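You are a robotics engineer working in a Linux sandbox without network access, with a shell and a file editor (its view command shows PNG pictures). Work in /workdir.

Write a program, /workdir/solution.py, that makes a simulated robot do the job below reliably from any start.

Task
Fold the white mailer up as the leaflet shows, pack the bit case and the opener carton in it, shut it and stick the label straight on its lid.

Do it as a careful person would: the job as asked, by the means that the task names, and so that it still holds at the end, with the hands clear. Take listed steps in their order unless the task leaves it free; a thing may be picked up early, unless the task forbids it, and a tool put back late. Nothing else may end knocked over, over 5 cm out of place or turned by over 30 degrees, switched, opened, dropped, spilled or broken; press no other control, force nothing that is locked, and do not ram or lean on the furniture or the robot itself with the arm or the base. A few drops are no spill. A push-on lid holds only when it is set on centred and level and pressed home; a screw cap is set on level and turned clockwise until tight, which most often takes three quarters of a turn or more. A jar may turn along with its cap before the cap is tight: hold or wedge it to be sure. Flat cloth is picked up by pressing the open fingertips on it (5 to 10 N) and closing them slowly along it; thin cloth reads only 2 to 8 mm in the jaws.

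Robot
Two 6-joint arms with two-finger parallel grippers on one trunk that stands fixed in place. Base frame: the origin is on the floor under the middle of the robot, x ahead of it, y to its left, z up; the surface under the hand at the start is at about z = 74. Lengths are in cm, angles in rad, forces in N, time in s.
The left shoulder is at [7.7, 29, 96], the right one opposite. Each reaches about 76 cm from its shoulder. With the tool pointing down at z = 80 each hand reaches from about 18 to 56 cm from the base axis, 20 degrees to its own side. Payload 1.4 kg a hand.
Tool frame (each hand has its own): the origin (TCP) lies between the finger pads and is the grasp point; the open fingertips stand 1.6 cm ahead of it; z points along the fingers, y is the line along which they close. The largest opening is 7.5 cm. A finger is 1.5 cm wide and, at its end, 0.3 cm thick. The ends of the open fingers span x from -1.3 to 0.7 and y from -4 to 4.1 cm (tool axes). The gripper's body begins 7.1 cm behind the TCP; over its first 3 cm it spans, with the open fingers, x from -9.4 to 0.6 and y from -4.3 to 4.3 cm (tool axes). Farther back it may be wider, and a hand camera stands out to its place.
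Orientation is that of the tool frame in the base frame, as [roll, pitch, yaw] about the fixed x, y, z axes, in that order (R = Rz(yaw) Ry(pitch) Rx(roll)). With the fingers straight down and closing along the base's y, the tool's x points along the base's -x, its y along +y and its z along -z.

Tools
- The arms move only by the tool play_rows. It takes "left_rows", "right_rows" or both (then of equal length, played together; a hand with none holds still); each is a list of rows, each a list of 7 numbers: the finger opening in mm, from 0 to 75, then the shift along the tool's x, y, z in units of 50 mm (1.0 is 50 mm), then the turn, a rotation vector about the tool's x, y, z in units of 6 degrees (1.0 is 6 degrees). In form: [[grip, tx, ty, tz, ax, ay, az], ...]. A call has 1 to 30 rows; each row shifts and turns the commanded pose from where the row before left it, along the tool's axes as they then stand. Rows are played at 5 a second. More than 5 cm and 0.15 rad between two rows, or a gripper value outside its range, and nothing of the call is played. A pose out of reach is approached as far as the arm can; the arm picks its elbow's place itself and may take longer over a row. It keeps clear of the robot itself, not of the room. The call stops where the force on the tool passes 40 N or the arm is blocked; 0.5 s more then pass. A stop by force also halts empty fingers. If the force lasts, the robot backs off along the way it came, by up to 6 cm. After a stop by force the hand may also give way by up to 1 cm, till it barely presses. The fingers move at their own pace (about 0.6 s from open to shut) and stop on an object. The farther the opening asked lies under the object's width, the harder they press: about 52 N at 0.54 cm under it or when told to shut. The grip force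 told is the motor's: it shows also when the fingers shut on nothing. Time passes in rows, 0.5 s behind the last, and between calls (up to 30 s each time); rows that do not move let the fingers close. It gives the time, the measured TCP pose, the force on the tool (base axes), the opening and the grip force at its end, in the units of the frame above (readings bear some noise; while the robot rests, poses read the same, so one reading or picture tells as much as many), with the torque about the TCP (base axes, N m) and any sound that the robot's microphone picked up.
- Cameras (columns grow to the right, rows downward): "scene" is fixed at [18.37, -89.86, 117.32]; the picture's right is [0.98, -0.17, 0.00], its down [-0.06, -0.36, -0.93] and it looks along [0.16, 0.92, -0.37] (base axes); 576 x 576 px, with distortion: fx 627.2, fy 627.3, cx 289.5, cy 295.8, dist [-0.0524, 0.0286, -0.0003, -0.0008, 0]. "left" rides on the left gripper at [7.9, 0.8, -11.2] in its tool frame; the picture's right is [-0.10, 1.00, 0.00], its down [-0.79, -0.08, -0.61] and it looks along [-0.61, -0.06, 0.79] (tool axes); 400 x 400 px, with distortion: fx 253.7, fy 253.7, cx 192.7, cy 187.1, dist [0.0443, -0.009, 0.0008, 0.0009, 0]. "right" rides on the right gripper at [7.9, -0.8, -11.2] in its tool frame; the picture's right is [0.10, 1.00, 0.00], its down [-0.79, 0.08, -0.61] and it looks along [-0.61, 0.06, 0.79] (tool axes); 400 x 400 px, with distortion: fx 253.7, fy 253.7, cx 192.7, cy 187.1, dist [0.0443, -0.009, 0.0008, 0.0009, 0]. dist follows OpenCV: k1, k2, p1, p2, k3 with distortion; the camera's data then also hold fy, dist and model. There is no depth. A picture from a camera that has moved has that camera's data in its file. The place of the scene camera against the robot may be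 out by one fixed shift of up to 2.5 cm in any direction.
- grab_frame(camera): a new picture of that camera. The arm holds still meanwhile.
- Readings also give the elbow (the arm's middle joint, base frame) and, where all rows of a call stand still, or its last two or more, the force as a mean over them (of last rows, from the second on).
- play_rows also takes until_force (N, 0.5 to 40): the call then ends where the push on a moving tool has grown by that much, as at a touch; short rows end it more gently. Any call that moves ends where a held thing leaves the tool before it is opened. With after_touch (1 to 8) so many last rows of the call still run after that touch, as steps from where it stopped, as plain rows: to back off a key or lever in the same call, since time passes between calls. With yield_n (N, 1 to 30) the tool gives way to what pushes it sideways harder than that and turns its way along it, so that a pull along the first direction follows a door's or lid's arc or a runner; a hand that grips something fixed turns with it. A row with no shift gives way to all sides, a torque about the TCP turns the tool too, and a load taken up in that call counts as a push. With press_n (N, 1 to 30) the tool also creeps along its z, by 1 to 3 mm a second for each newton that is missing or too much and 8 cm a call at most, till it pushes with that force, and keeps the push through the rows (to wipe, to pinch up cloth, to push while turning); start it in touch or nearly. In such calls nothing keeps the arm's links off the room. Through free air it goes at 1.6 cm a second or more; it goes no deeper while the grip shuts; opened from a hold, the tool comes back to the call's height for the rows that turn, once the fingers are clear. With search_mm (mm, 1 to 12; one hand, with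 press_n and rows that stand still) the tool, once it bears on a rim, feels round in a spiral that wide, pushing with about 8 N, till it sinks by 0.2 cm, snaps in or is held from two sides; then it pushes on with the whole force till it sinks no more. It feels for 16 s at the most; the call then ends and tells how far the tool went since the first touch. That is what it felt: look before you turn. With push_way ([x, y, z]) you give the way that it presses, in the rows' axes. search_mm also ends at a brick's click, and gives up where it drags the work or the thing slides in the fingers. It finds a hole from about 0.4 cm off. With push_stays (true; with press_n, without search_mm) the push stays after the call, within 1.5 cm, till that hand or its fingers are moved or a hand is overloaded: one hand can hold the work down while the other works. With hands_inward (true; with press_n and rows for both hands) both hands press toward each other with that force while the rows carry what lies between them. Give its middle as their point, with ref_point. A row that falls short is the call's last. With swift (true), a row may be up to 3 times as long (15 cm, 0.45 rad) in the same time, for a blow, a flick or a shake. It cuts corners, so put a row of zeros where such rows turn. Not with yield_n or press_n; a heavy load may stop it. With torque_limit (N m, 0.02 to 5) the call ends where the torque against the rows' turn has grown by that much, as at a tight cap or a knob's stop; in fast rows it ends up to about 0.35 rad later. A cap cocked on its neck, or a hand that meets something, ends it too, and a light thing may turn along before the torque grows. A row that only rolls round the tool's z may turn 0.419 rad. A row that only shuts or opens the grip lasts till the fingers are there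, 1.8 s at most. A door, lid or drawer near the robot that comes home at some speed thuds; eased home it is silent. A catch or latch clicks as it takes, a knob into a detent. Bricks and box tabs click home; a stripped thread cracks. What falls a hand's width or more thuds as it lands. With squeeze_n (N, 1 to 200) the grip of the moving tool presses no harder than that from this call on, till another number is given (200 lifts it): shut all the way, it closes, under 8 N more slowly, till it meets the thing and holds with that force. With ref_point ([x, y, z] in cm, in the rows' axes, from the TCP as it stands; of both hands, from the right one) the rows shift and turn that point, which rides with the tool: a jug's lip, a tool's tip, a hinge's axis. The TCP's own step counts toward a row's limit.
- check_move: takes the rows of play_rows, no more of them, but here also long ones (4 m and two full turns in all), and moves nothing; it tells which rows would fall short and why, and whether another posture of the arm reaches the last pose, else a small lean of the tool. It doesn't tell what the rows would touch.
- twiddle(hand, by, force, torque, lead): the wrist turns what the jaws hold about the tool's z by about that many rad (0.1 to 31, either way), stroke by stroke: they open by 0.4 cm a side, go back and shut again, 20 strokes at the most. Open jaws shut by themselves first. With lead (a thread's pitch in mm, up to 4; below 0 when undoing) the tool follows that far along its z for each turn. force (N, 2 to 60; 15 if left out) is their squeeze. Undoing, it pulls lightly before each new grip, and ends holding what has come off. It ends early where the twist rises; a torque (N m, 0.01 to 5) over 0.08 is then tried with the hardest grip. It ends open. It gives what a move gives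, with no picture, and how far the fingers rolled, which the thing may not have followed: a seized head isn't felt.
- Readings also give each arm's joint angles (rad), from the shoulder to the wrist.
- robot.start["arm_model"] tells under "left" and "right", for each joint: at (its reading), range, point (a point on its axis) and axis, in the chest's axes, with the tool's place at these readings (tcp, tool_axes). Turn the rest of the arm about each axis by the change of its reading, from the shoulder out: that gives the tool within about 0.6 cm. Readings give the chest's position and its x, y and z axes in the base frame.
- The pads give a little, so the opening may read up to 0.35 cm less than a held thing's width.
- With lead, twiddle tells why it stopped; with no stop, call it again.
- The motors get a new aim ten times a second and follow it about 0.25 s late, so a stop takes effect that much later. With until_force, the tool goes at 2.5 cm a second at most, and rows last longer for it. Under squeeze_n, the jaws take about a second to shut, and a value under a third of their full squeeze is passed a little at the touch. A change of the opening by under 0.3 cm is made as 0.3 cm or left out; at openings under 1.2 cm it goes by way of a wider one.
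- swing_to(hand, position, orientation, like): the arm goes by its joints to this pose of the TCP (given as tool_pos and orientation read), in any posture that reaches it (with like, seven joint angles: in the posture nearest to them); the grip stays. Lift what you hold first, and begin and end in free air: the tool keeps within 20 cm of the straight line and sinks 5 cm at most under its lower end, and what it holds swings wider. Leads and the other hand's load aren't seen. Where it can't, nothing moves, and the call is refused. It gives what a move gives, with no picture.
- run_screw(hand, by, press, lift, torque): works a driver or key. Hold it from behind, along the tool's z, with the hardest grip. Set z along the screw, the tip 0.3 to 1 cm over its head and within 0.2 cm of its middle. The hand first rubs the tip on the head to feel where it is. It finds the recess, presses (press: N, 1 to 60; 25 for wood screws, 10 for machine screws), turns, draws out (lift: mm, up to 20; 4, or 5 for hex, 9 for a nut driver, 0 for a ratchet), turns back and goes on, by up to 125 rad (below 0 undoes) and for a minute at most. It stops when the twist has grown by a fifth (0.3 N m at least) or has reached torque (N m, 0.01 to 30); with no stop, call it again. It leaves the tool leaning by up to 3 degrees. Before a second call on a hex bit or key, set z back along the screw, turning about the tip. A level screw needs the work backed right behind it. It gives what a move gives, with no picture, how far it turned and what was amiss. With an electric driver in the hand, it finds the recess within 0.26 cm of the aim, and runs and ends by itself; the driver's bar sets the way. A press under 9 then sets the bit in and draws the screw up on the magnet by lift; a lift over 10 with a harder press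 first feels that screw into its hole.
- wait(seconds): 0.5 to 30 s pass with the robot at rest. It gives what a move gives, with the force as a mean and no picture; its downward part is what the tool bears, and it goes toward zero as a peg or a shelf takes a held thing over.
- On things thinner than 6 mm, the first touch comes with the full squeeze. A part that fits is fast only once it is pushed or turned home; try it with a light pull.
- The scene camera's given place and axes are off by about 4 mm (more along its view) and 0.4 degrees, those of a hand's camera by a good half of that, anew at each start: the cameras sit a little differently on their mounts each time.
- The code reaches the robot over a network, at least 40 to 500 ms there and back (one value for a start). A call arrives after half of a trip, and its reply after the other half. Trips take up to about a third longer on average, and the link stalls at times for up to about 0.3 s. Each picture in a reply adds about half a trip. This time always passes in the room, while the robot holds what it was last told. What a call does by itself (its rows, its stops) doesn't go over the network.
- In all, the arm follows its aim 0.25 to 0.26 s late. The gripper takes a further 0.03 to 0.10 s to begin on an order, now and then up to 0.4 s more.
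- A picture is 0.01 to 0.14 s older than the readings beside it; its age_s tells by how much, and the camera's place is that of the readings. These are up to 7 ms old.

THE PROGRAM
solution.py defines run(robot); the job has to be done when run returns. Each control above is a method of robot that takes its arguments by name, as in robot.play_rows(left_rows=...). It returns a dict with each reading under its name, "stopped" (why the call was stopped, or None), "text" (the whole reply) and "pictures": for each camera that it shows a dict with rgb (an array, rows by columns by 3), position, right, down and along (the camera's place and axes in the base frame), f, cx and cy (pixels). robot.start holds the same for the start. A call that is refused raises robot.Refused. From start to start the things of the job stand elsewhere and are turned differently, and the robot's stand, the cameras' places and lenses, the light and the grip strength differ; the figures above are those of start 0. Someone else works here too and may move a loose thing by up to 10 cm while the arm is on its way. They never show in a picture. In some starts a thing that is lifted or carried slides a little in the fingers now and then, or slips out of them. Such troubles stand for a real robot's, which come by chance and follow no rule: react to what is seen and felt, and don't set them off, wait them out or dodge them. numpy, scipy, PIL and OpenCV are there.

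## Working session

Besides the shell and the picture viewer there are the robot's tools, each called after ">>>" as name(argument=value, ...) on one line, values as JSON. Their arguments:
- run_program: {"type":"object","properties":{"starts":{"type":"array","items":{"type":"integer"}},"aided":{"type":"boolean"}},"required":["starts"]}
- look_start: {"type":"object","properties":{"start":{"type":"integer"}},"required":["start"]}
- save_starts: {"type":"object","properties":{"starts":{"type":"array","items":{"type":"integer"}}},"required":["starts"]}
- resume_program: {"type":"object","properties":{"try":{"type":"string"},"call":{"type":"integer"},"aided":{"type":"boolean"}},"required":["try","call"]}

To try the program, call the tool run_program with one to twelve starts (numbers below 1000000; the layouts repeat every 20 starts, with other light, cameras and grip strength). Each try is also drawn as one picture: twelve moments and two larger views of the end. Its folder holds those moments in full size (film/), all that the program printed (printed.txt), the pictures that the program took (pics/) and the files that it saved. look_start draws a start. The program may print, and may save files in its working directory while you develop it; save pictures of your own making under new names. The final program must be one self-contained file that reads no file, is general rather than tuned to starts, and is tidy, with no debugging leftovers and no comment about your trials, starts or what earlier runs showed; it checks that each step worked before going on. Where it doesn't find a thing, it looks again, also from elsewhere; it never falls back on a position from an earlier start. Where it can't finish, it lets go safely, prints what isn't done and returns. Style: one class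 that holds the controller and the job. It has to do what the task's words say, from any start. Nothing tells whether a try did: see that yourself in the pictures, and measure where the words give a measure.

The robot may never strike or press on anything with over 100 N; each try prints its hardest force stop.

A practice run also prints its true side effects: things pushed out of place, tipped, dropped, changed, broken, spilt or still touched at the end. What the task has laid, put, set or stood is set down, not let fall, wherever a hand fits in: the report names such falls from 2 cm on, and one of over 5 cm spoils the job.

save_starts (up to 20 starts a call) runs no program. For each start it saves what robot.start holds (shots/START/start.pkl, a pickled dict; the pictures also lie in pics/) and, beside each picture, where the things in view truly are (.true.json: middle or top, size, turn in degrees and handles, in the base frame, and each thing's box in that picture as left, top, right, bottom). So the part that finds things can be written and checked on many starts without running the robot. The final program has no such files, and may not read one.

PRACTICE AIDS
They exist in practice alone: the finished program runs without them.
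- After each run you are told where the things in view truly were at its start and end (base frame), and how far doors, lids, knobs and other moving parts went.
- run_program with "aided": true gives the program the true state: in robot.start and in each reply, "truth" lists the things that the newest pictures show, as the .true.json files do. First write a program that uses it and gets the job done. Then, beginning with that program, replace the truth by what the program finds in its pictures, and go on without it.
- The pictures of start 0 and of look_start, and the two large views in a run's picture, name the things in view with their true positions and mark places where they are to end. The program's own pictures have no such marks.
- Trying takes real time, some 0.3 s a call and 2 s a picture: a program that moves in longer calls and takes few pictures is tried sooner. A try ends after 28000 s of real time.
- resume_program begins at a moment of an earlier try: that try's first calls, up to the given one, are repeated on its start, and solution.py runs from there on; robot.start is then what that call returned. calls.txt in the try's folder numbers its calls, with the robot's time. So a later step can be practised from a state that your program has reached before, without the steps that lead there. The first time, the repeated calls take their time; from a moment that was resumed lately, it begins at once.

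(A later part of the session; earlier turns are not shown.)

```bash
cd /workdir; sed -n 1,290p dev/pipe.py
```

```text
from ex2 import *
rad=np.radians
L,R=H
def lidp(b,a,r,Y,p,tilt,g=75,side=1,F=0):
    o=Ry(90-a)@ori(-90,p,0)@Rx(tilt)
    return b.fin([5.4+r*np.cos(rad(a)),Y,0.13+r*np.sin(rad(a))],o,side,g),o,[0,0,-F]
K=np.array([(0,11.6,10.3,112,-22),(15,11.5,9,105,-18),(30,11.5,8,92,-14),(45,11.8,7,78,-10),(60,12.8,6.3,58,-4),(73,13.6,6,38,0)])
def KK(a): return [np.interp(a,K[:,0],K[:,i]) for i in range(5)]
def stepB(b):
    o=ori(22,0,-68); F=lambda p,o=o:b.fin(p,o,1,75)
    b.mv(L,([17,15,8],None),(F([15.5,16,5]),o),(F([15.5,15,1.5]),o),g=75,free=True)
    oh=ori(65,40,0)
    b.go(R,(b.tip[R][0]+[-2,0,4],None),([-1,-4,6],oh),([-1,-4,2],oh),g=50); b.mv(R,([-1,-4,0.4],oh),([-1,-4,0.4],oh,[0,0,-24]),step=0.7)
    b.mv(L,(F([15.5,15,0.3]),o),(F([17,10.3,0.3]),o),step=0.7); b.snap('under')
    P=lambda a,F=0:lidp(b,a,14,6,32,0,0,F=F)
    b.mv(L,*[lidp(b,*KK(a)) for a in np.linspace(6,66,11)],step=2); b.snap('up')
    b.mv(L,P(86),step=2); b.snap('around')
    b.mv(L,P(86),g=0); b.snap('pinch'); b.mv(L,P(88,8))
    b.mv(R,([-1,-4,1.5],oh),([-2,-10,10],oh),([-4,-26,16],ori(30,15,0)),free=True); b.snap('left')
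def stepE(b):
    P=lambda a,F=0:lidp(b,a,14,6,32,0,0,F=F)
    b.mv(L,*[P(a,9) for a in np.linspace(92,120,6)],step=1.5); b.snap('120')
    b.mv(L,*[P(a,8) for a in np.linspace(124,142,5)],step=1.5); b.snap('142'); b.pic('scene')
    b.upd(b.robot.wait(seconds=6)); b.angles('held')
    b.mv(L,*[P(a,5) for a in np.linspace(135,82,9)],step=2); b.snap('82')
def stepT(b):
    P=lambda a,F=0:lidp(b,a,14,6,32,0,0,F=F)
    b.mv(L,P(80),g=14); b.snap('loose')
    b.mv(L,lidp(b,72,13.3,6,46,0,14,-1),step=2); b.snap('72')
    b.mv(L,*[lidp(b,*KK(a),g=14,side=-1) for a in np.linspace(62,45,4)],step=2); b.snap('45')
    b.mv(L,*[lidp(b,*KK(a),g=30,side=-1) for a in np.linspace(45,22,4)],g=30,step=2); b.snap('22')
    b.mv(L,(b.tip[L][0]+[-2,9,1],None),step=1.5); b.snap('out')
    b.go(L,([10,26,16],ori(0,10,-20))); b.pic('scene'); b.angles('tipped'); log({k:(v['centre'],v.get('yaw')) for k,v in b.truth.items() if k in('white mailer','lid','front wall','back wall')})
def setframe(b,c,a):
    old=(b.c.copy(),b.a); b.c=np.array([c[0],c[1],74.]); b.a=a; Q=Rz(old[1]-a)
    b.tip={h:(Rz(-a)@(old[0]-b.c)+Q@t[0],Q@t[1],*[Q@f for f in t[2:]]) for h,t in b.tip.items()}
def wallp(h,th,F=0,X=-5.4,z=0.13,Y=4.5,p=35,r=3.2):
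    a=rad(th); sg=SG[h]
    return np.array([X,sg*Y,z])+r*np.array([-np.cos(a),0,np.sin(a)]),Ry(th-90)@ori(-90*sg,p,0),[0,0,-F]
def stepD(b):
    m=b.truth['white mailer']; a=m['yaw']+90; t=m['tilt']
    setframe(b,np.array(m['centre'])+Rz(a)@[5.4*np.cos(rad(t))-5.4,0,0],a)
    W=lambda t,r=3.2,F=0,th=None:wallp(R,t if th is None else th,F,5.4-10.8*np.cos(rad(t)),0.13+10.8*np.sin(rad(t)),r=r)
    b.mv(R,([-6,-16,22],ori(60,30,-10)),W(t,9),g=55,free=True)
    b.mv(R,W(t),step=1.5); b.snap('around'); b.mv(R,W(t),g=0); b.snap('pinched')
    b.mv(R,W(55),step=1.5)
    setframe(b,(37,2),0)
    b.mv(R,W(55),step=1.5); b.snap('moved')
    b.mv(R,*[W(x,th=55+(55-x)*0.3,F=min(3,(55-x)/5)) for x in np.linspace(50,0,8)],step=1.5); b.snap('down')
    b.mv(R,*[wallp(R,x,8) for x in np.linspace(75,104,5)],step=1.5); b.snap('104')
    b.mv(R,wallp(R,97,12),wallp(R,92,15)); b.snap('92'); b.pic('scene')
def mo(h,y,p,r): return ori(SG[h]*y,p,SG[h]*r)
def earp(h,k,th,e,rho=3.4,r=3.4,off=0.6):
    n=('L' if h==L else 'R')+('bear' if k>0 else 'fear')
    return pt({'front':th,'back':th,n:e},n,[k*(5.4+r),SG[h]*(9+rho),-off])
def stepEars(b,h,back=67):
    sg=SG[h]; m=lambda x,y,z:np.array([x,sg*y,z])
    o=mo(h,15,25,-52); o2=mo(h,25,35,-35); P=lambda e,th,**k:earp(h,1,th,e,**k)
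    b.go(h,(m(9,22,10),o),(P(-18,back)+m(0,4,0.5),o),(P(-18,back),o),g=0)
    b.mv(h,*[(P(e,th),o) for e,th in ((0,75),(20,82),(40,84),(60,84),(80,84))],(P(105,84),mo(h,20,30,-43)),(P(132,84),o2),step=1.2); b.snap('bear')
    b.upd(b.robot.wait(seconds=3))
    b.mv(h,(P(105,84),mo(h,20,30,-43)),(P(75,84),o),(P(55,84),o),(P(55,84)+m(0,4,3),o),step=1.5,free=True); b.snap('  rel')
    o=mo(h,-75,40,-5); P=lambda e,**k:earp(h,-1,90,e,**k)
    b.go(h,(m(-3,20,11),mo(h,-30,30,-25)),(P(-18)+m(0,4,3),o),(P(-18),o))
    b.mv(h,*[(P(e),o) for e in np.linspace(0,132,8)],step=1.2); b.snap('fear')
    b.upd(b.robot.wait(seconds=3))
    b.mv(h,*[(P(e),o) for e in (105,80,55)],(P(55)+m(0,4,4),o),step=1.5,free=True); b.snap('  rel'); b.pic('scene')
OTH={L:R,R:L}
def flapp(b,h,y,z,pitch=0,roll=-25,g=0,X=-1.5):
    o=mo(h,0,pitch,roll); return b.fin([X,SG[h]*y,z],o,-SG[h],g)+[0,SG[h]*0.3,0],o
def stepScoop(b,h,lean=68):
    k=OTH[h]; F=lambda *a,**kw:flapp(b,h,*a,**kw)
    b.mv(k,wallp(k,80,6),wallp(k,62,0),wallp(k,62,0,z=3.6)); b.snap('lifted')
    b.go(h,F(24,9,0,-30),F(25,3,0,-50),F(24,1.0,0,-50),g=0)
    b.mv(h,F(20.3,0.9,0,-50),step=1); b.snap('under')
    b.mv(k,wallp(k,64,0),wallp(k,lean,15),step=1); b.snap('down')
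    b.mv(h,F(19.8,1.8,0,-48),F(19,3,0,-42),F(17.8,4.8,5,-36),F(15.8,6.8,12,-30),step=1.2); b.snap('a')
    b.mv(h,F(13,8.7,18),step=1.2); b.snap('b')
def stepHalf(b,h):
    F=lambda *a:flapp(b,h,*a,g=65)
    b.mv(h,F(12,9,18,-20),g=65,step=1.2)
    b.mv(h,F(10,9.7,22,-15),F(7.5,9.7,25,-20),step=1.2); b.snap('c')
    b.mv(h,F(5.3,8.6,25,-22),F(4.0,7.0,25,-22),step=1.2); b.snap('d')
    for P1,P2 in (((4.0,5.8),(9.8,4.3)),((4.6,4.4),(9.7,3.7))):
        w,g=b.jaws(h,P1,P2,pitch=25,X=-1.5); b.mv(h,w,g=g,step=0.5); b.snap('r')
def lidq(b,h,a,r,Y,p,g=45,side=1,F=0):
    sg=SG[h]; o=Ry(90-a)@ori(-90*sg,p,0)
    return b.fin([5.4+r*np.cos(rad(a)),sg*Y,0.13+r*np.sin(rad(a))],o,side*sg,g),o,[0,0,-F]
def lean(h,t,f,F=0,r=3.2,dz=0):
    return wallp(h,t+f,F,5.4-10.8*np.cos(rad(t)),0.13+dz+10.8*np.sin(rad(t)),r=r)
def roofpt(t,f,r=4.3,off=0.13):
    a=rad(t+f); return np.array([5.4-10.8*np.cos(rad(t))-r*np.cos(a)-off*np.sin(a),0,0.13+10.8*np.sin(rad(t))+r*np.sin(a)-off*np.cos(a)])
def sidej(b,h,P1,P2,z=3,pitch=-22):
    """(depth,Y) of the inner faces of the inner and the outer fingertip, box on its back"""
    sg=SG[h]; d=np.subtract(P2,P1); c=np.add(P1,P2)/2; y=np.degrees(np.arctan2(-d[0],d[1]))
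    return ([5.3+c[0],sg*c[1],z],ori(sg*y,pitch*np.clip(1-y/90,0,1),0)),10*np.hypot(*d)
def backp(a,N=0,r=5.2,Y=-2.5,off=0.5):
    return [5.4+r*np.cos(rad(a))+off*np.sin(rad(a)),Y,0.13+r*np.sin(rad(a))-off*np.cos(rad(a))],ori(90,22,12),N*np.array([-0.25,0,-0.97])
def stepE2(b,top=157,N=28):
    P=lambda a,F=0:lidp(b,a,14,6,32,0,0,F=F)
    b.mv(L,P(92,0)); setframe(b,(36,-1),0); b.mv(L,P(92,0),P(92,9),step=1.5); b.snap('carried')
    b.mv(L,*[P(a,9) for a in np.linspace(98,139,9)],step=1.5); b.snap('139')
    o=backp(0)[1]
    b.go(R,([3,-14,14],o),backp(138,off=4)[:2],g=0)
    b.mv(R,backp(138),backp(142,12),step=1); b.snap('touch')
    b.mv(L,P(142),g=70); b.snap('open')
    b.mv(R,backp(149,20),backp(top,N),step=0.5); b.snap('press'); b.pic('scene')
    b.upd(b.robot.wait(seconds=6)); b.angles('held')
    b.mv(R,backp(149,14),backp(141,8),step=0.5); b.snap('back')
    b.mv(L,P(139),g=0); b.mv(L,P(139,8)); b.snap('pinch')
    b.mv(R,backp(138,off=4),([3,-14,14],o),([-4,-26,16],ori(30,15,0)),free=True)
    b.mv(L,*[P(a,5) for a in np.linspace(134,94,8)],step=2); b.snap('94')
    b.mv(L,P(94),g=50); b.snap('free'); b.mv(L,P(92),g=0)
def frontp(a,N=0,r=5.0,Y=-5.5,off=0.5):
    o=ori(90,np.interp(a,[25,110],[25,32]),np.interp(a,[25,80,150],[-36,-20,-10]))
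    return [-5.4-r*np.cos(rad(a))-off*np.sin(rad(a)),Y,0.13+r*np.sin(rad(a))-off*np.cos(rad(a))],o,N*np.array([0.28,0,-0.96])
def stepFront(b,top=155,N=26):
    def P(a,F=0,dz=0):
        p,o,f=lidp(b,a,14,6,32,0,0,F=F); return p+[0,0,dz],o,f
    b.mv(L,P(92,0,1.5),P(90,0,4),step=1.5); setframe(b,(39.3,2),8); b.mv(L,P(83,0,7.5),step=1.5); b.snap('lifted')
    o=frontp(0)[1]
    q=ori(90,22,-15); b.go(R,([-13,-9,10],q),([-13,-5.5,1.3],q),([-11.5,-5.5,1.0],ori(90,24,-26)),([-9.5,-5.5,0.9],o),g=0); b.snap('under')
    b.mv(L,P(83,0,0.3),P(83),step=1); b.snap('down')
    b.mv(L,P(82),g=45); p,q,_=P(82); o=ori(-90,32,0)
    b.go(L,(p+[0,10.5,1],q),([-2,15,10],o),([-0.5,4,3],o)); b.mv(L,([-0.5,4,2],o),g=0); b.snap('over')
    b.mv(L,([-0.5,4,0.45],o),([-0.5,4,0.45],o,[0,0,-28]),step=0.7); b.snap('held'); b.pic('scene')
    b.mv(R,*[frontp(a) for a in (22,32,45,60,75)],step=1); b.snap('broken')
    b.mv(R,frontp(55),frontp(35))
    o=ori(-90,32,8)
    b.mv(L,([-0.5,4,1.2],o),([2.8,5.5,1.2],o),([2.8,5.5,0.45],o),([2.8,5.5,0.45],o,[0,0,-26]),step=1); b.snap('moved')
    b.mv(R,*[frontp(a) for a in np.linspace(50,138,9)],frontp(146,14),frontp(top,N),step=1.5); b.snap('press')
    for i in range(3): b.upd(b.robot.wait(seconds=2.5)); b.angles('held'); log(b.where(R)[0])
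    b.mv(R,*[frontp(a) for a in np.linspace(142,72,8)],step=2.5); b.snap('rel'); b.pic('scene')
def stepFront(b,top=155,N=26):
    def P(a,F=0,dz=0):
        p,o,f=lidp(b,a,14,6,32,0,0,F=F); return p+[0,0,dz],o,f
    b.mv(L,P(92,0,1.5),P(90,0,4),step=1.5); setframe(b,(39.3,2),8); b.mv(L,P(86,0,3),P(86,0,0),step=1.5); b.snap('placed')
    W=lambda th,F=0,r=3.3:wallp(R,th,F,p=26,r=r,Y=5)
    o=W(44)[1]; J=lambda x,z:(np.array([x,-5,z])+3.75*np.array([np.sin(rad(44)),0,np.cos(rad(44))]),o)
    b.go(R,([-9,-9,12],W(70)[1]),J(-12.4,3),J(-12.4,0.9),g=75); b.snap('ready')
    b.mv(L,P(85,0,3),P(83,0,7.5),step=1.5); b.snap('lifted')
    b.mv(R,J(-9.3,0.9),step=1); b.snap('under')
    b.mv(L,P(83,0,0.3),P(83),step=1.2); b.snap('down')
    for g in (50,25):
        b.mv(R,(J(-9.3,0.9)[0]+(W(44)[0]-J(-9.3,0.9)[0])*(75-g)/75,o),g=g)
    b.mv(R,W(44),g=0); b.snap('pinched')
    b.mv(R,W(50,6),*[W(x,10) for x in (60,75,90)],step=1.5); b.snap('90')
    b.mv(L,P(79)); b.mv(L,P(81),g=45); p,q,_=P(81); o=ori(-90,32,8)
    b.go(L,(p+[0,10.5,1],q),([0,15,10],o),([2.6,5.5,3],o)); b.mv(L,([2.6,5.5,2],o),g=0); b.snap('over')
    b.mv(L,([2.6,5.5,0.45],o),([2.6,5.5,0.45],o,[0,0,-26]),step=0.7); b.snap('held')
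    b.mv(R,W(70,3),W(55)); b.mv(R,W(55),g=30); b.mv(R,W(60,r=8)); b.mv(R,W(60,r=8),g=0); b.snap('out')
    b.go(R,frontp(30,r=7.5)[:2],frontp(30)[:2])
    b.mv(R,*[frontp(a) for a in np.linspace(50,138,9)],frontp(146,14),frontp(top,N),step=1.5); b.snap('press')
    for i in range(3): b.upd(b.robot.wait(seconds=2.5)); b.angles('held'); log(b.where(R)[0])
    b.mv(R,*[frontp(a) for a in np.linspace(142,72,8)],step=2.5); b.snap('rel'); b.pic('scene')
def stepPinch(b,h):
    W=lambda th,F=0,r=3.2:wallp(h,th,F,r=r)
    b.mv(h,W(75,r=8.5),W(92,r=8.5),g=0,free=True); b.mv(h,W(92,r=8.5),g=35); b.mv(h,W(92),step=1.5); b.mv(h,W(92),g=0); b.mv(h,W(92,10)); b.snap('pinch')
def stepEars2(b,h,top=152,r=2.0,rho=3.7):
    sg=SG[h]; m=lambda x,y,z:np.array([x,sg*y,z])
    o=mo(h,45,0,-60); P=lambda e,th=84:earp(h,1,th,e,rho=rho,r=r)
    b.go(h,(m(9,22,10),o),(P(-52)+m(1,4,0.5),o),(P(-52),o),g=0)
    b.mv(h,*[(P(e),o) for e in np.linspace(-30,top,11)],step=1.2); b.snap('bear')
    b.upd(b.robot.wait(seconds=4)); b.angles('held')
    b.mv(h,*[(P(e),o) for e in (130,105,80,60)],(P(60)+m(0,4,3),o),step=1.5,free=True); b.snap('  rel')
    o=mo(h,-75,50,0); P=lambda e:earp(h,-1,90,e,rho=rho,r=r)
    b.go(h,(m(-3,20,11),mo(h,-30,30,-25)),(P(-52)+m(0,4,3),o),(P(-52),o))
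    b.mv(h,*[(P(e),mo(h,-75,50,np.interp(e,[110,150],[0,-15]))) for e in np.linspace(-30,top,11)],step=1.2); b.snap('fear')
    b.upd(b.robot.wait(seconds=4)); b.angles('held')
    b.mv(h,*[(P(e),o) for e in (130,105,80,60)],(P(60)+m(0,4,4),o),step=1.5,free=True); b.snap('  rel'); b.pic('scene')
def recentre(b):
    m=b.truth['white mailer']; setframe(b,m['centre'],m['yaw']+90)
def stepEars2(b,h,top=158,r=2.0,rho=3.6):
    sg=SG[h]; m=lambda x,y,z:np.array([x,sg*y,z]); recentre(b)
    O=lambda e:mo(h,np.interp(e,[-50,30,100],[0,12,35]),np.interp(e,[-50,100],[5,-8]),-58); P=lambda e,th=83:earp(h,1,th,e,rho=rho,r=r)
    o=O(-50); b.go(h,(m(9,19,6),o),(m(11,15,2.4),o),(m(10.8,11.6,2.2),o),g=0)
    b.mv(h,*[(P(e),O(e)) for e in np.linspace(-30,top,11)],step=1.2); b.snap('bear')
    b.upd(b.robot.wait(seconds=4)); b.angles('held'); o=O(100)
    b.mv(h,*[(P(e),o) for e in (130,105,80,60)],(P(60)+m(0,4,3),o),step=1.5,free=True); b.snap('  rel')
    o=mo(h,-75,50,0); P=lambda e:earp(h,-1,90,e,rho=rho,r=r)
    b.go(h,(m(-3,20,11),mo(h,-30,30,-25)),(P(-58)+m(-2,4,3),o),(P(-58)+m(-1,0,0),o))
    b.mv(h,*[(P(e),mo(h,-75,50,np.interp(e,[110,150],[0,-15]))) for e in np.linspace(-40,top,11)],step=1.2); b.snap('fear')
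    b.upd(b.robot.wait(seconds=4)); b.angles('held')
    b.mv(h,*[(P(e),o) for e in (130,105,80,60)],(P(60)+m(0,4,4),o),step=1.5,free=True); b.snap('  rel'); b.pic('scene')
def said(b): return [l for l in b.r['text'].split('\n') if not l.startswith(('left','right','chest','clock'))]
def stepRoll(b,h,X=-1):
    recentre(b)
    def J(P1,P2,step=0.5):
        w,g=b.jaws(h,P1,P2,pitch=25,X=X); b.mv(h,w,g=g,step=step); b.snap('r')
    F=lambda *a:flapp(b,h,*a,g=65,X=X)
    b.mv(h,F(12,9,18,-20),g=65,step=1.2)
    b.mv(h,F(10,9.7,22,-15),F(7.5,9.7,25,-20),step=1.2); b.snap('c')
    b.mv(h,F(5.3,8.6,25,-22),F(4.0,7.0,25,-22),step=1.2); b.snap('d')
    J((4.0,5.8),(9.8,4.3)); J((4.6,4.4),(9.7,3.7)); J((5.2,3.8),(9.8,3.4)); J((6.0,3.2),(9.8,3.0)); J((6.8,2.8),(9.8,2.7)); J((7.5,2.5),(9.8,2.5)); J((8.1,2.4),(9.6,2.4))
    b.d(h,[0,0,0],g=0); b.snap('shut'); log(said(b)); b.pic(OTH[h])
    b.d(h,[0,0,0],g=35); b.snap('open'); b.d(h,[0,0,8]);  b.snap('up'); b.pic(h); b.pic('scene')
def stepTap(b,h,X=5.9):
    sg=SG[h]; m=lambda x,y,z:np.array([x,sg*y,z]); o=mo(h,0,0,-58)
    b.go(h,(m(8.5,16,5),o),(m(8.5,7,4.2),o),g=0)
    b.mv(h,(m(X,7,4.2),o),step=0.8); b.snap('tap')
    b.mv(h,(m(8,7,4.2),o),(m(8,16,5),o),free=True); b.snap('  rel')
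def stepScoop(b,h,lean=90):
    k=OTH[h]; F=lambda *a,**kw:flapp(b,h,*a,**kw)
    b.mv(k,wallp(k,80,6),wallp(k,62,0),wallp(k,62,0,z=3.6)); b.snap('lifted')
    b.go(h,F(24,9,0,-30),F(25,3,0,-50),F(24,1.0,0,-50),g=0)
    b.mv(h,F(20.3,0.9,0,-50),step=1); b.snap('under')
    b.mv(k,wallp(k,64,0),wallp(k,lean,15),step=1); b.snap('down')
    b.mv(h,F(19.8,1.8,0,-48),F(19,3,5,-42),F(17.8,4.8,18,-36),F(15.8,6.8,30,-30),step=1.2); b.snap('a')
    b.mv(h,F(13,8.7,33),step=1.2); b.snap('b')
def stepRoll(b,h,X=-1,p=33):
    recentre(b)
    def J(P1,P2,step=0.5):
        w,g=b.jaws(h,P1,P2,pitch=p,X=X); b.mv(h,w,g=g,step=step); b.snap('r')
    F=lambda *a:flapp(b,h,*a,g=65,X=X)
    b.mv(h,F(12,9,p,-20),g=65,step=1.2)
    b.mv(h,F(10,9.7,p,-15),F(7.5,9.7,p,-20),step=1.2); b.snap('c')
    b.mv(h,F(5.3,8.6,p,-22),F(4.0,7.0,p,-22),step=1.2); b.snap('d')
    J((4.0,5.8),(9.8,4.3)); J((4.6,4.4),(9.7,3.7)); J((5.2,3.8),(9.8,3.4)); J((6.0,3.2),(9.8,3.0)); J((6.8,2.8),(9.8,2.7)); J((7.5,2.5),(9.8,2.5)); J((8.1,2.4),(9.6,2.4))
    b.d(h,[0,0,0],g=0); b.snap('shut')
    for i in range(2): b.r=b.robot.wait(seconds=1); b.upd(b.r); log(said(b),b.r[h+'_opening']); b.angles('w')
    b.d(h,[0,0,0],g=35); b.snap('open'); b.d(h,[0,0,8]);  b.snap('up'); b.pic(h); b.pic(OTH[h])
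def lid2(b,w,l,F=0,dz=0,r=7.7,Y=6,p=32):
    o=Ry(90-l)@ori(-90,p,0); c=lambda a:np.array([np.cos(rad(a)),0,np.sin(rad(a))])
    return np.array([5.4,Y,0.13+dz])+6.32*c(w)+r*c(l),o,[0,0,-F]
def stepE3(b,top=157,N=28,back=45):
    P=lambda w,l=None,F=0:lid2(b,w,w if l is None else l,F)
    Q=lambda a,F=0:(P(a)[0],P(a-12)[1],[0,0,-F])
    b.mv(L,Q(92)); setframe(b,(36,-1),0); b.mv(L,Q(92),step=1.5); b.snap('carried'); recentre(b)
    for a in (100,110,120,130,139): b.mv(L,Q(a-5,8),Q(a,8),step=1.5); b.snap(str(a))
    o=backp(0)[1]; recentre(b)
    b.go(R,([3,-14,14],o),backp(138,off=4)[:2],g=0)
    b.mv(R,backp(138),backp(142,12),step=1); b.snap('touch')
    b.two({L:[P(top,top-20)],R:[backp(149,20),backp(top,N)]},step=0.5); b.snap('press')
    b.upd(b.robot.wait(seconds=3)); b.angles('held')
    b.mv(L,*[P(top-3,top-a) for a in (30,40,back+5)],step=1); b.snap('bent'); b.pic('scene')
    b.upd(b.robot.wait(seconds=3)); b.angles('held')
    b.mv(L,P(top-3,top-30)); b.snap('eased')
    b.two({L:[P(139,115,8)],R:[backp(149,14),backp(141,8)]},step=0.5); b.snap('back')
    b.mv(R,backp(138,off=4),([3,-14,14],o),([-4,-26,16],ori(30,15,0)),free=True)
    b.mv(L,*[P(a,max(a-24,78),4) for a in np.linspace(134,96,8)],step=2); b.snap('94')
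    b.mv(L,P(96,78),g=50); b.snap('free')
K=np.array([(0,11.6,10.3,112,-22),(15,11.5,9,105,-18),(30,11.5,8,92,-14),(45,11.8,7,78,-10),(60,12.3,6.6,60,-4),(75,12.5,6.5,45,0),(140,12.5,6.5,45,0)])
def stepB2(b):
    o=ori(22,0,-68); F=lambda p,o=o:b.fin(p,o,1,75)
    b.mv(L,([17,15,8],None),(F([15.5,16,5]),o),(F([15.5,15,1.5]),o),g=75,free=True)
    oh=ori(60,40,0)
    b.go(R,(b.tip[R][0]+[-2,0,4],None),([-3,-5,6],oh),([-3,-5,2],oh),g=50); b.mv(R,([-3,-5,0.4],oh),([-3,-5,0.4],oh,[0,0,-25]),step=0.7)
    b.mv(L,(F([15.5,15,0.3]),o),(F([17,10.3,0.3]),o),step=0.7); b.snap('under')
    b.mv(L,*[lidp(b,*KK(a)) for a in np.linspace(6,66,11)],step=2); b.snap('up')
    b.mv(L,*[lidp(b,*KK(a)) for a in (75,85,96)],step=2); b.snap('96')
    for g in (50,25,0): b.mv(L,lidp(b,*KK(96),g=g),g=g)
    b.snap('pinch'); b.mv(L,lidp(b,*KK(98),g=0,F=7))
    b.mv(R,([-3,-5,1.5],oh),([-5,-11,8],oh),([-4,-26,16],ori(30,15,0)),free=True); b.snap('left')
def lid2(b,w,l,F=0,dz=0,r=6.2,Y=6.5,p=45):
    o=Ry(90-l)@ori(-90,p,0); c=lambda a:np.array([np.cos(rad(a)),0,np.sin(rad(a))])
    return np.array([5.4,Y,0.13+dz])+6.32*c(w)+r*c(l),o,[0,0,-F]
def stepE3(b,top=157,N=28,back=45):
    P=lambda w,l=None,F=0:lid2(b,w,w if l is None else l,F)
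    for a in (110,120,130,137): b.mv(L,P(a-5,F=7),P(a,F=7),step=1.5); b.snap(str(a))
    o=backp(0)[1]; recentre(b)
    b.go(R,([3,-14,14],o),backp(136,off=4)[:2],g=0)
    b.mv(R,backp(136),backp(141,12),step=1); b.snap('touch')
    b.two({L:[P(top,top-22)],R:[backp(149,20),backp(top,N)]},step=0.5); b.snap('press')
    b.upd(b.robot.wait(seconds=3)); b.angles('held')
    b.mv(L,*[P(top-3,top-a) for a in (30,40,back+5)],step=1); b.snap('bent'); b.pic('scene')
    b.upd(b.robot.wait(seconds=3)); b.angles('held')
    b.mv(L,P(top-3,top-30)); b.snap('eased')
    b.two({L:[P(139,115,7)],R:[backp(149,14),backp(141,8)]},step=0.5); b.snap('back')
    b.mv(R,backp(138,off=4),([3,-14,14],o),([-4,-26,16],ori(30,15,0)),free=True)
    b.mv(L,*[P(a,a-24,4) for a in np.linspace(134,96,8)],step=2); b.snap('94')
    b.mv(L,P(96,72),g=50); b.snap('free')
def stepFront2(b,top=156,N=27):
    P=lambda dz=0,w=95,l=72:lid2(b,w,l,0,dz)
    b.mv(L,P(),g=0)
    b.mv(L,P(1.5),P(4),step=1.5); setframe(b,(39.3,2),8); b.mv(L,P(4),P(0),step=1.5); b.snap('placed'); recentre(b)
    W=lambda th,F=0,r=3.3:wallp(R,th,F,p=26,r=r,Y=5)
    o=W(44)[1]; J=lambda x,z:(np.array([x,-5,z])+3.75*np.array([np.sin(rad(44)),0,np.cos(rad(44))]),o)
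    b.go(R,([-9,-9,12],W(70)[1]),J(-12.4,3),J(-12.4,0.9),g=75); b.snap('ready')
    b.mv(L,P(3),P(6.5,l=70),step=1.5); b.snap('lifted')
    b.mv(R,J(-9.3,0.9),step=1); b.snap('under')
    b.mv(L,P(0.8),step=1.2); b.snap('down')
    for g in (50,25):
        b.mv(R,(J(-9.3,0.9)[0]+(W(44)[0]-J(-9.3,0.9)[0])*(75-g)/75,o),g=g)
    b.mv(R,W(44),g=0); b.snap('pinched')
    b.mv(L,P(0.3),g=45)
    b.mv(R,W(50,6),*[W(x,10) for x in (60,75,90)],step=1.5); b.snap('90'); recentre(b)
    p,q,_=P(); o=ori(-90,32,8)
    b.go(L,(p+[0,9,3],q),([0,15,10],o),([2.6,5.5,3],o)); b.mv(L,([2.6,5.5,2],o),g=0); b.snap('over')
    b.mv(L,([2.6,5.5,0.45],o),([2.6,5.5,0.45],o,[0,0,-26]),step=0.7); b.snap('held')
    b.mv(R,W(88,r=3.8)); b.mv(R,W(88,r=3.8),g=20); b.mv(R,W(72,r=4.5),W(60,r=8),free=True); b.mv(R,W(60,r=8),g=0); b.snap('out')
```

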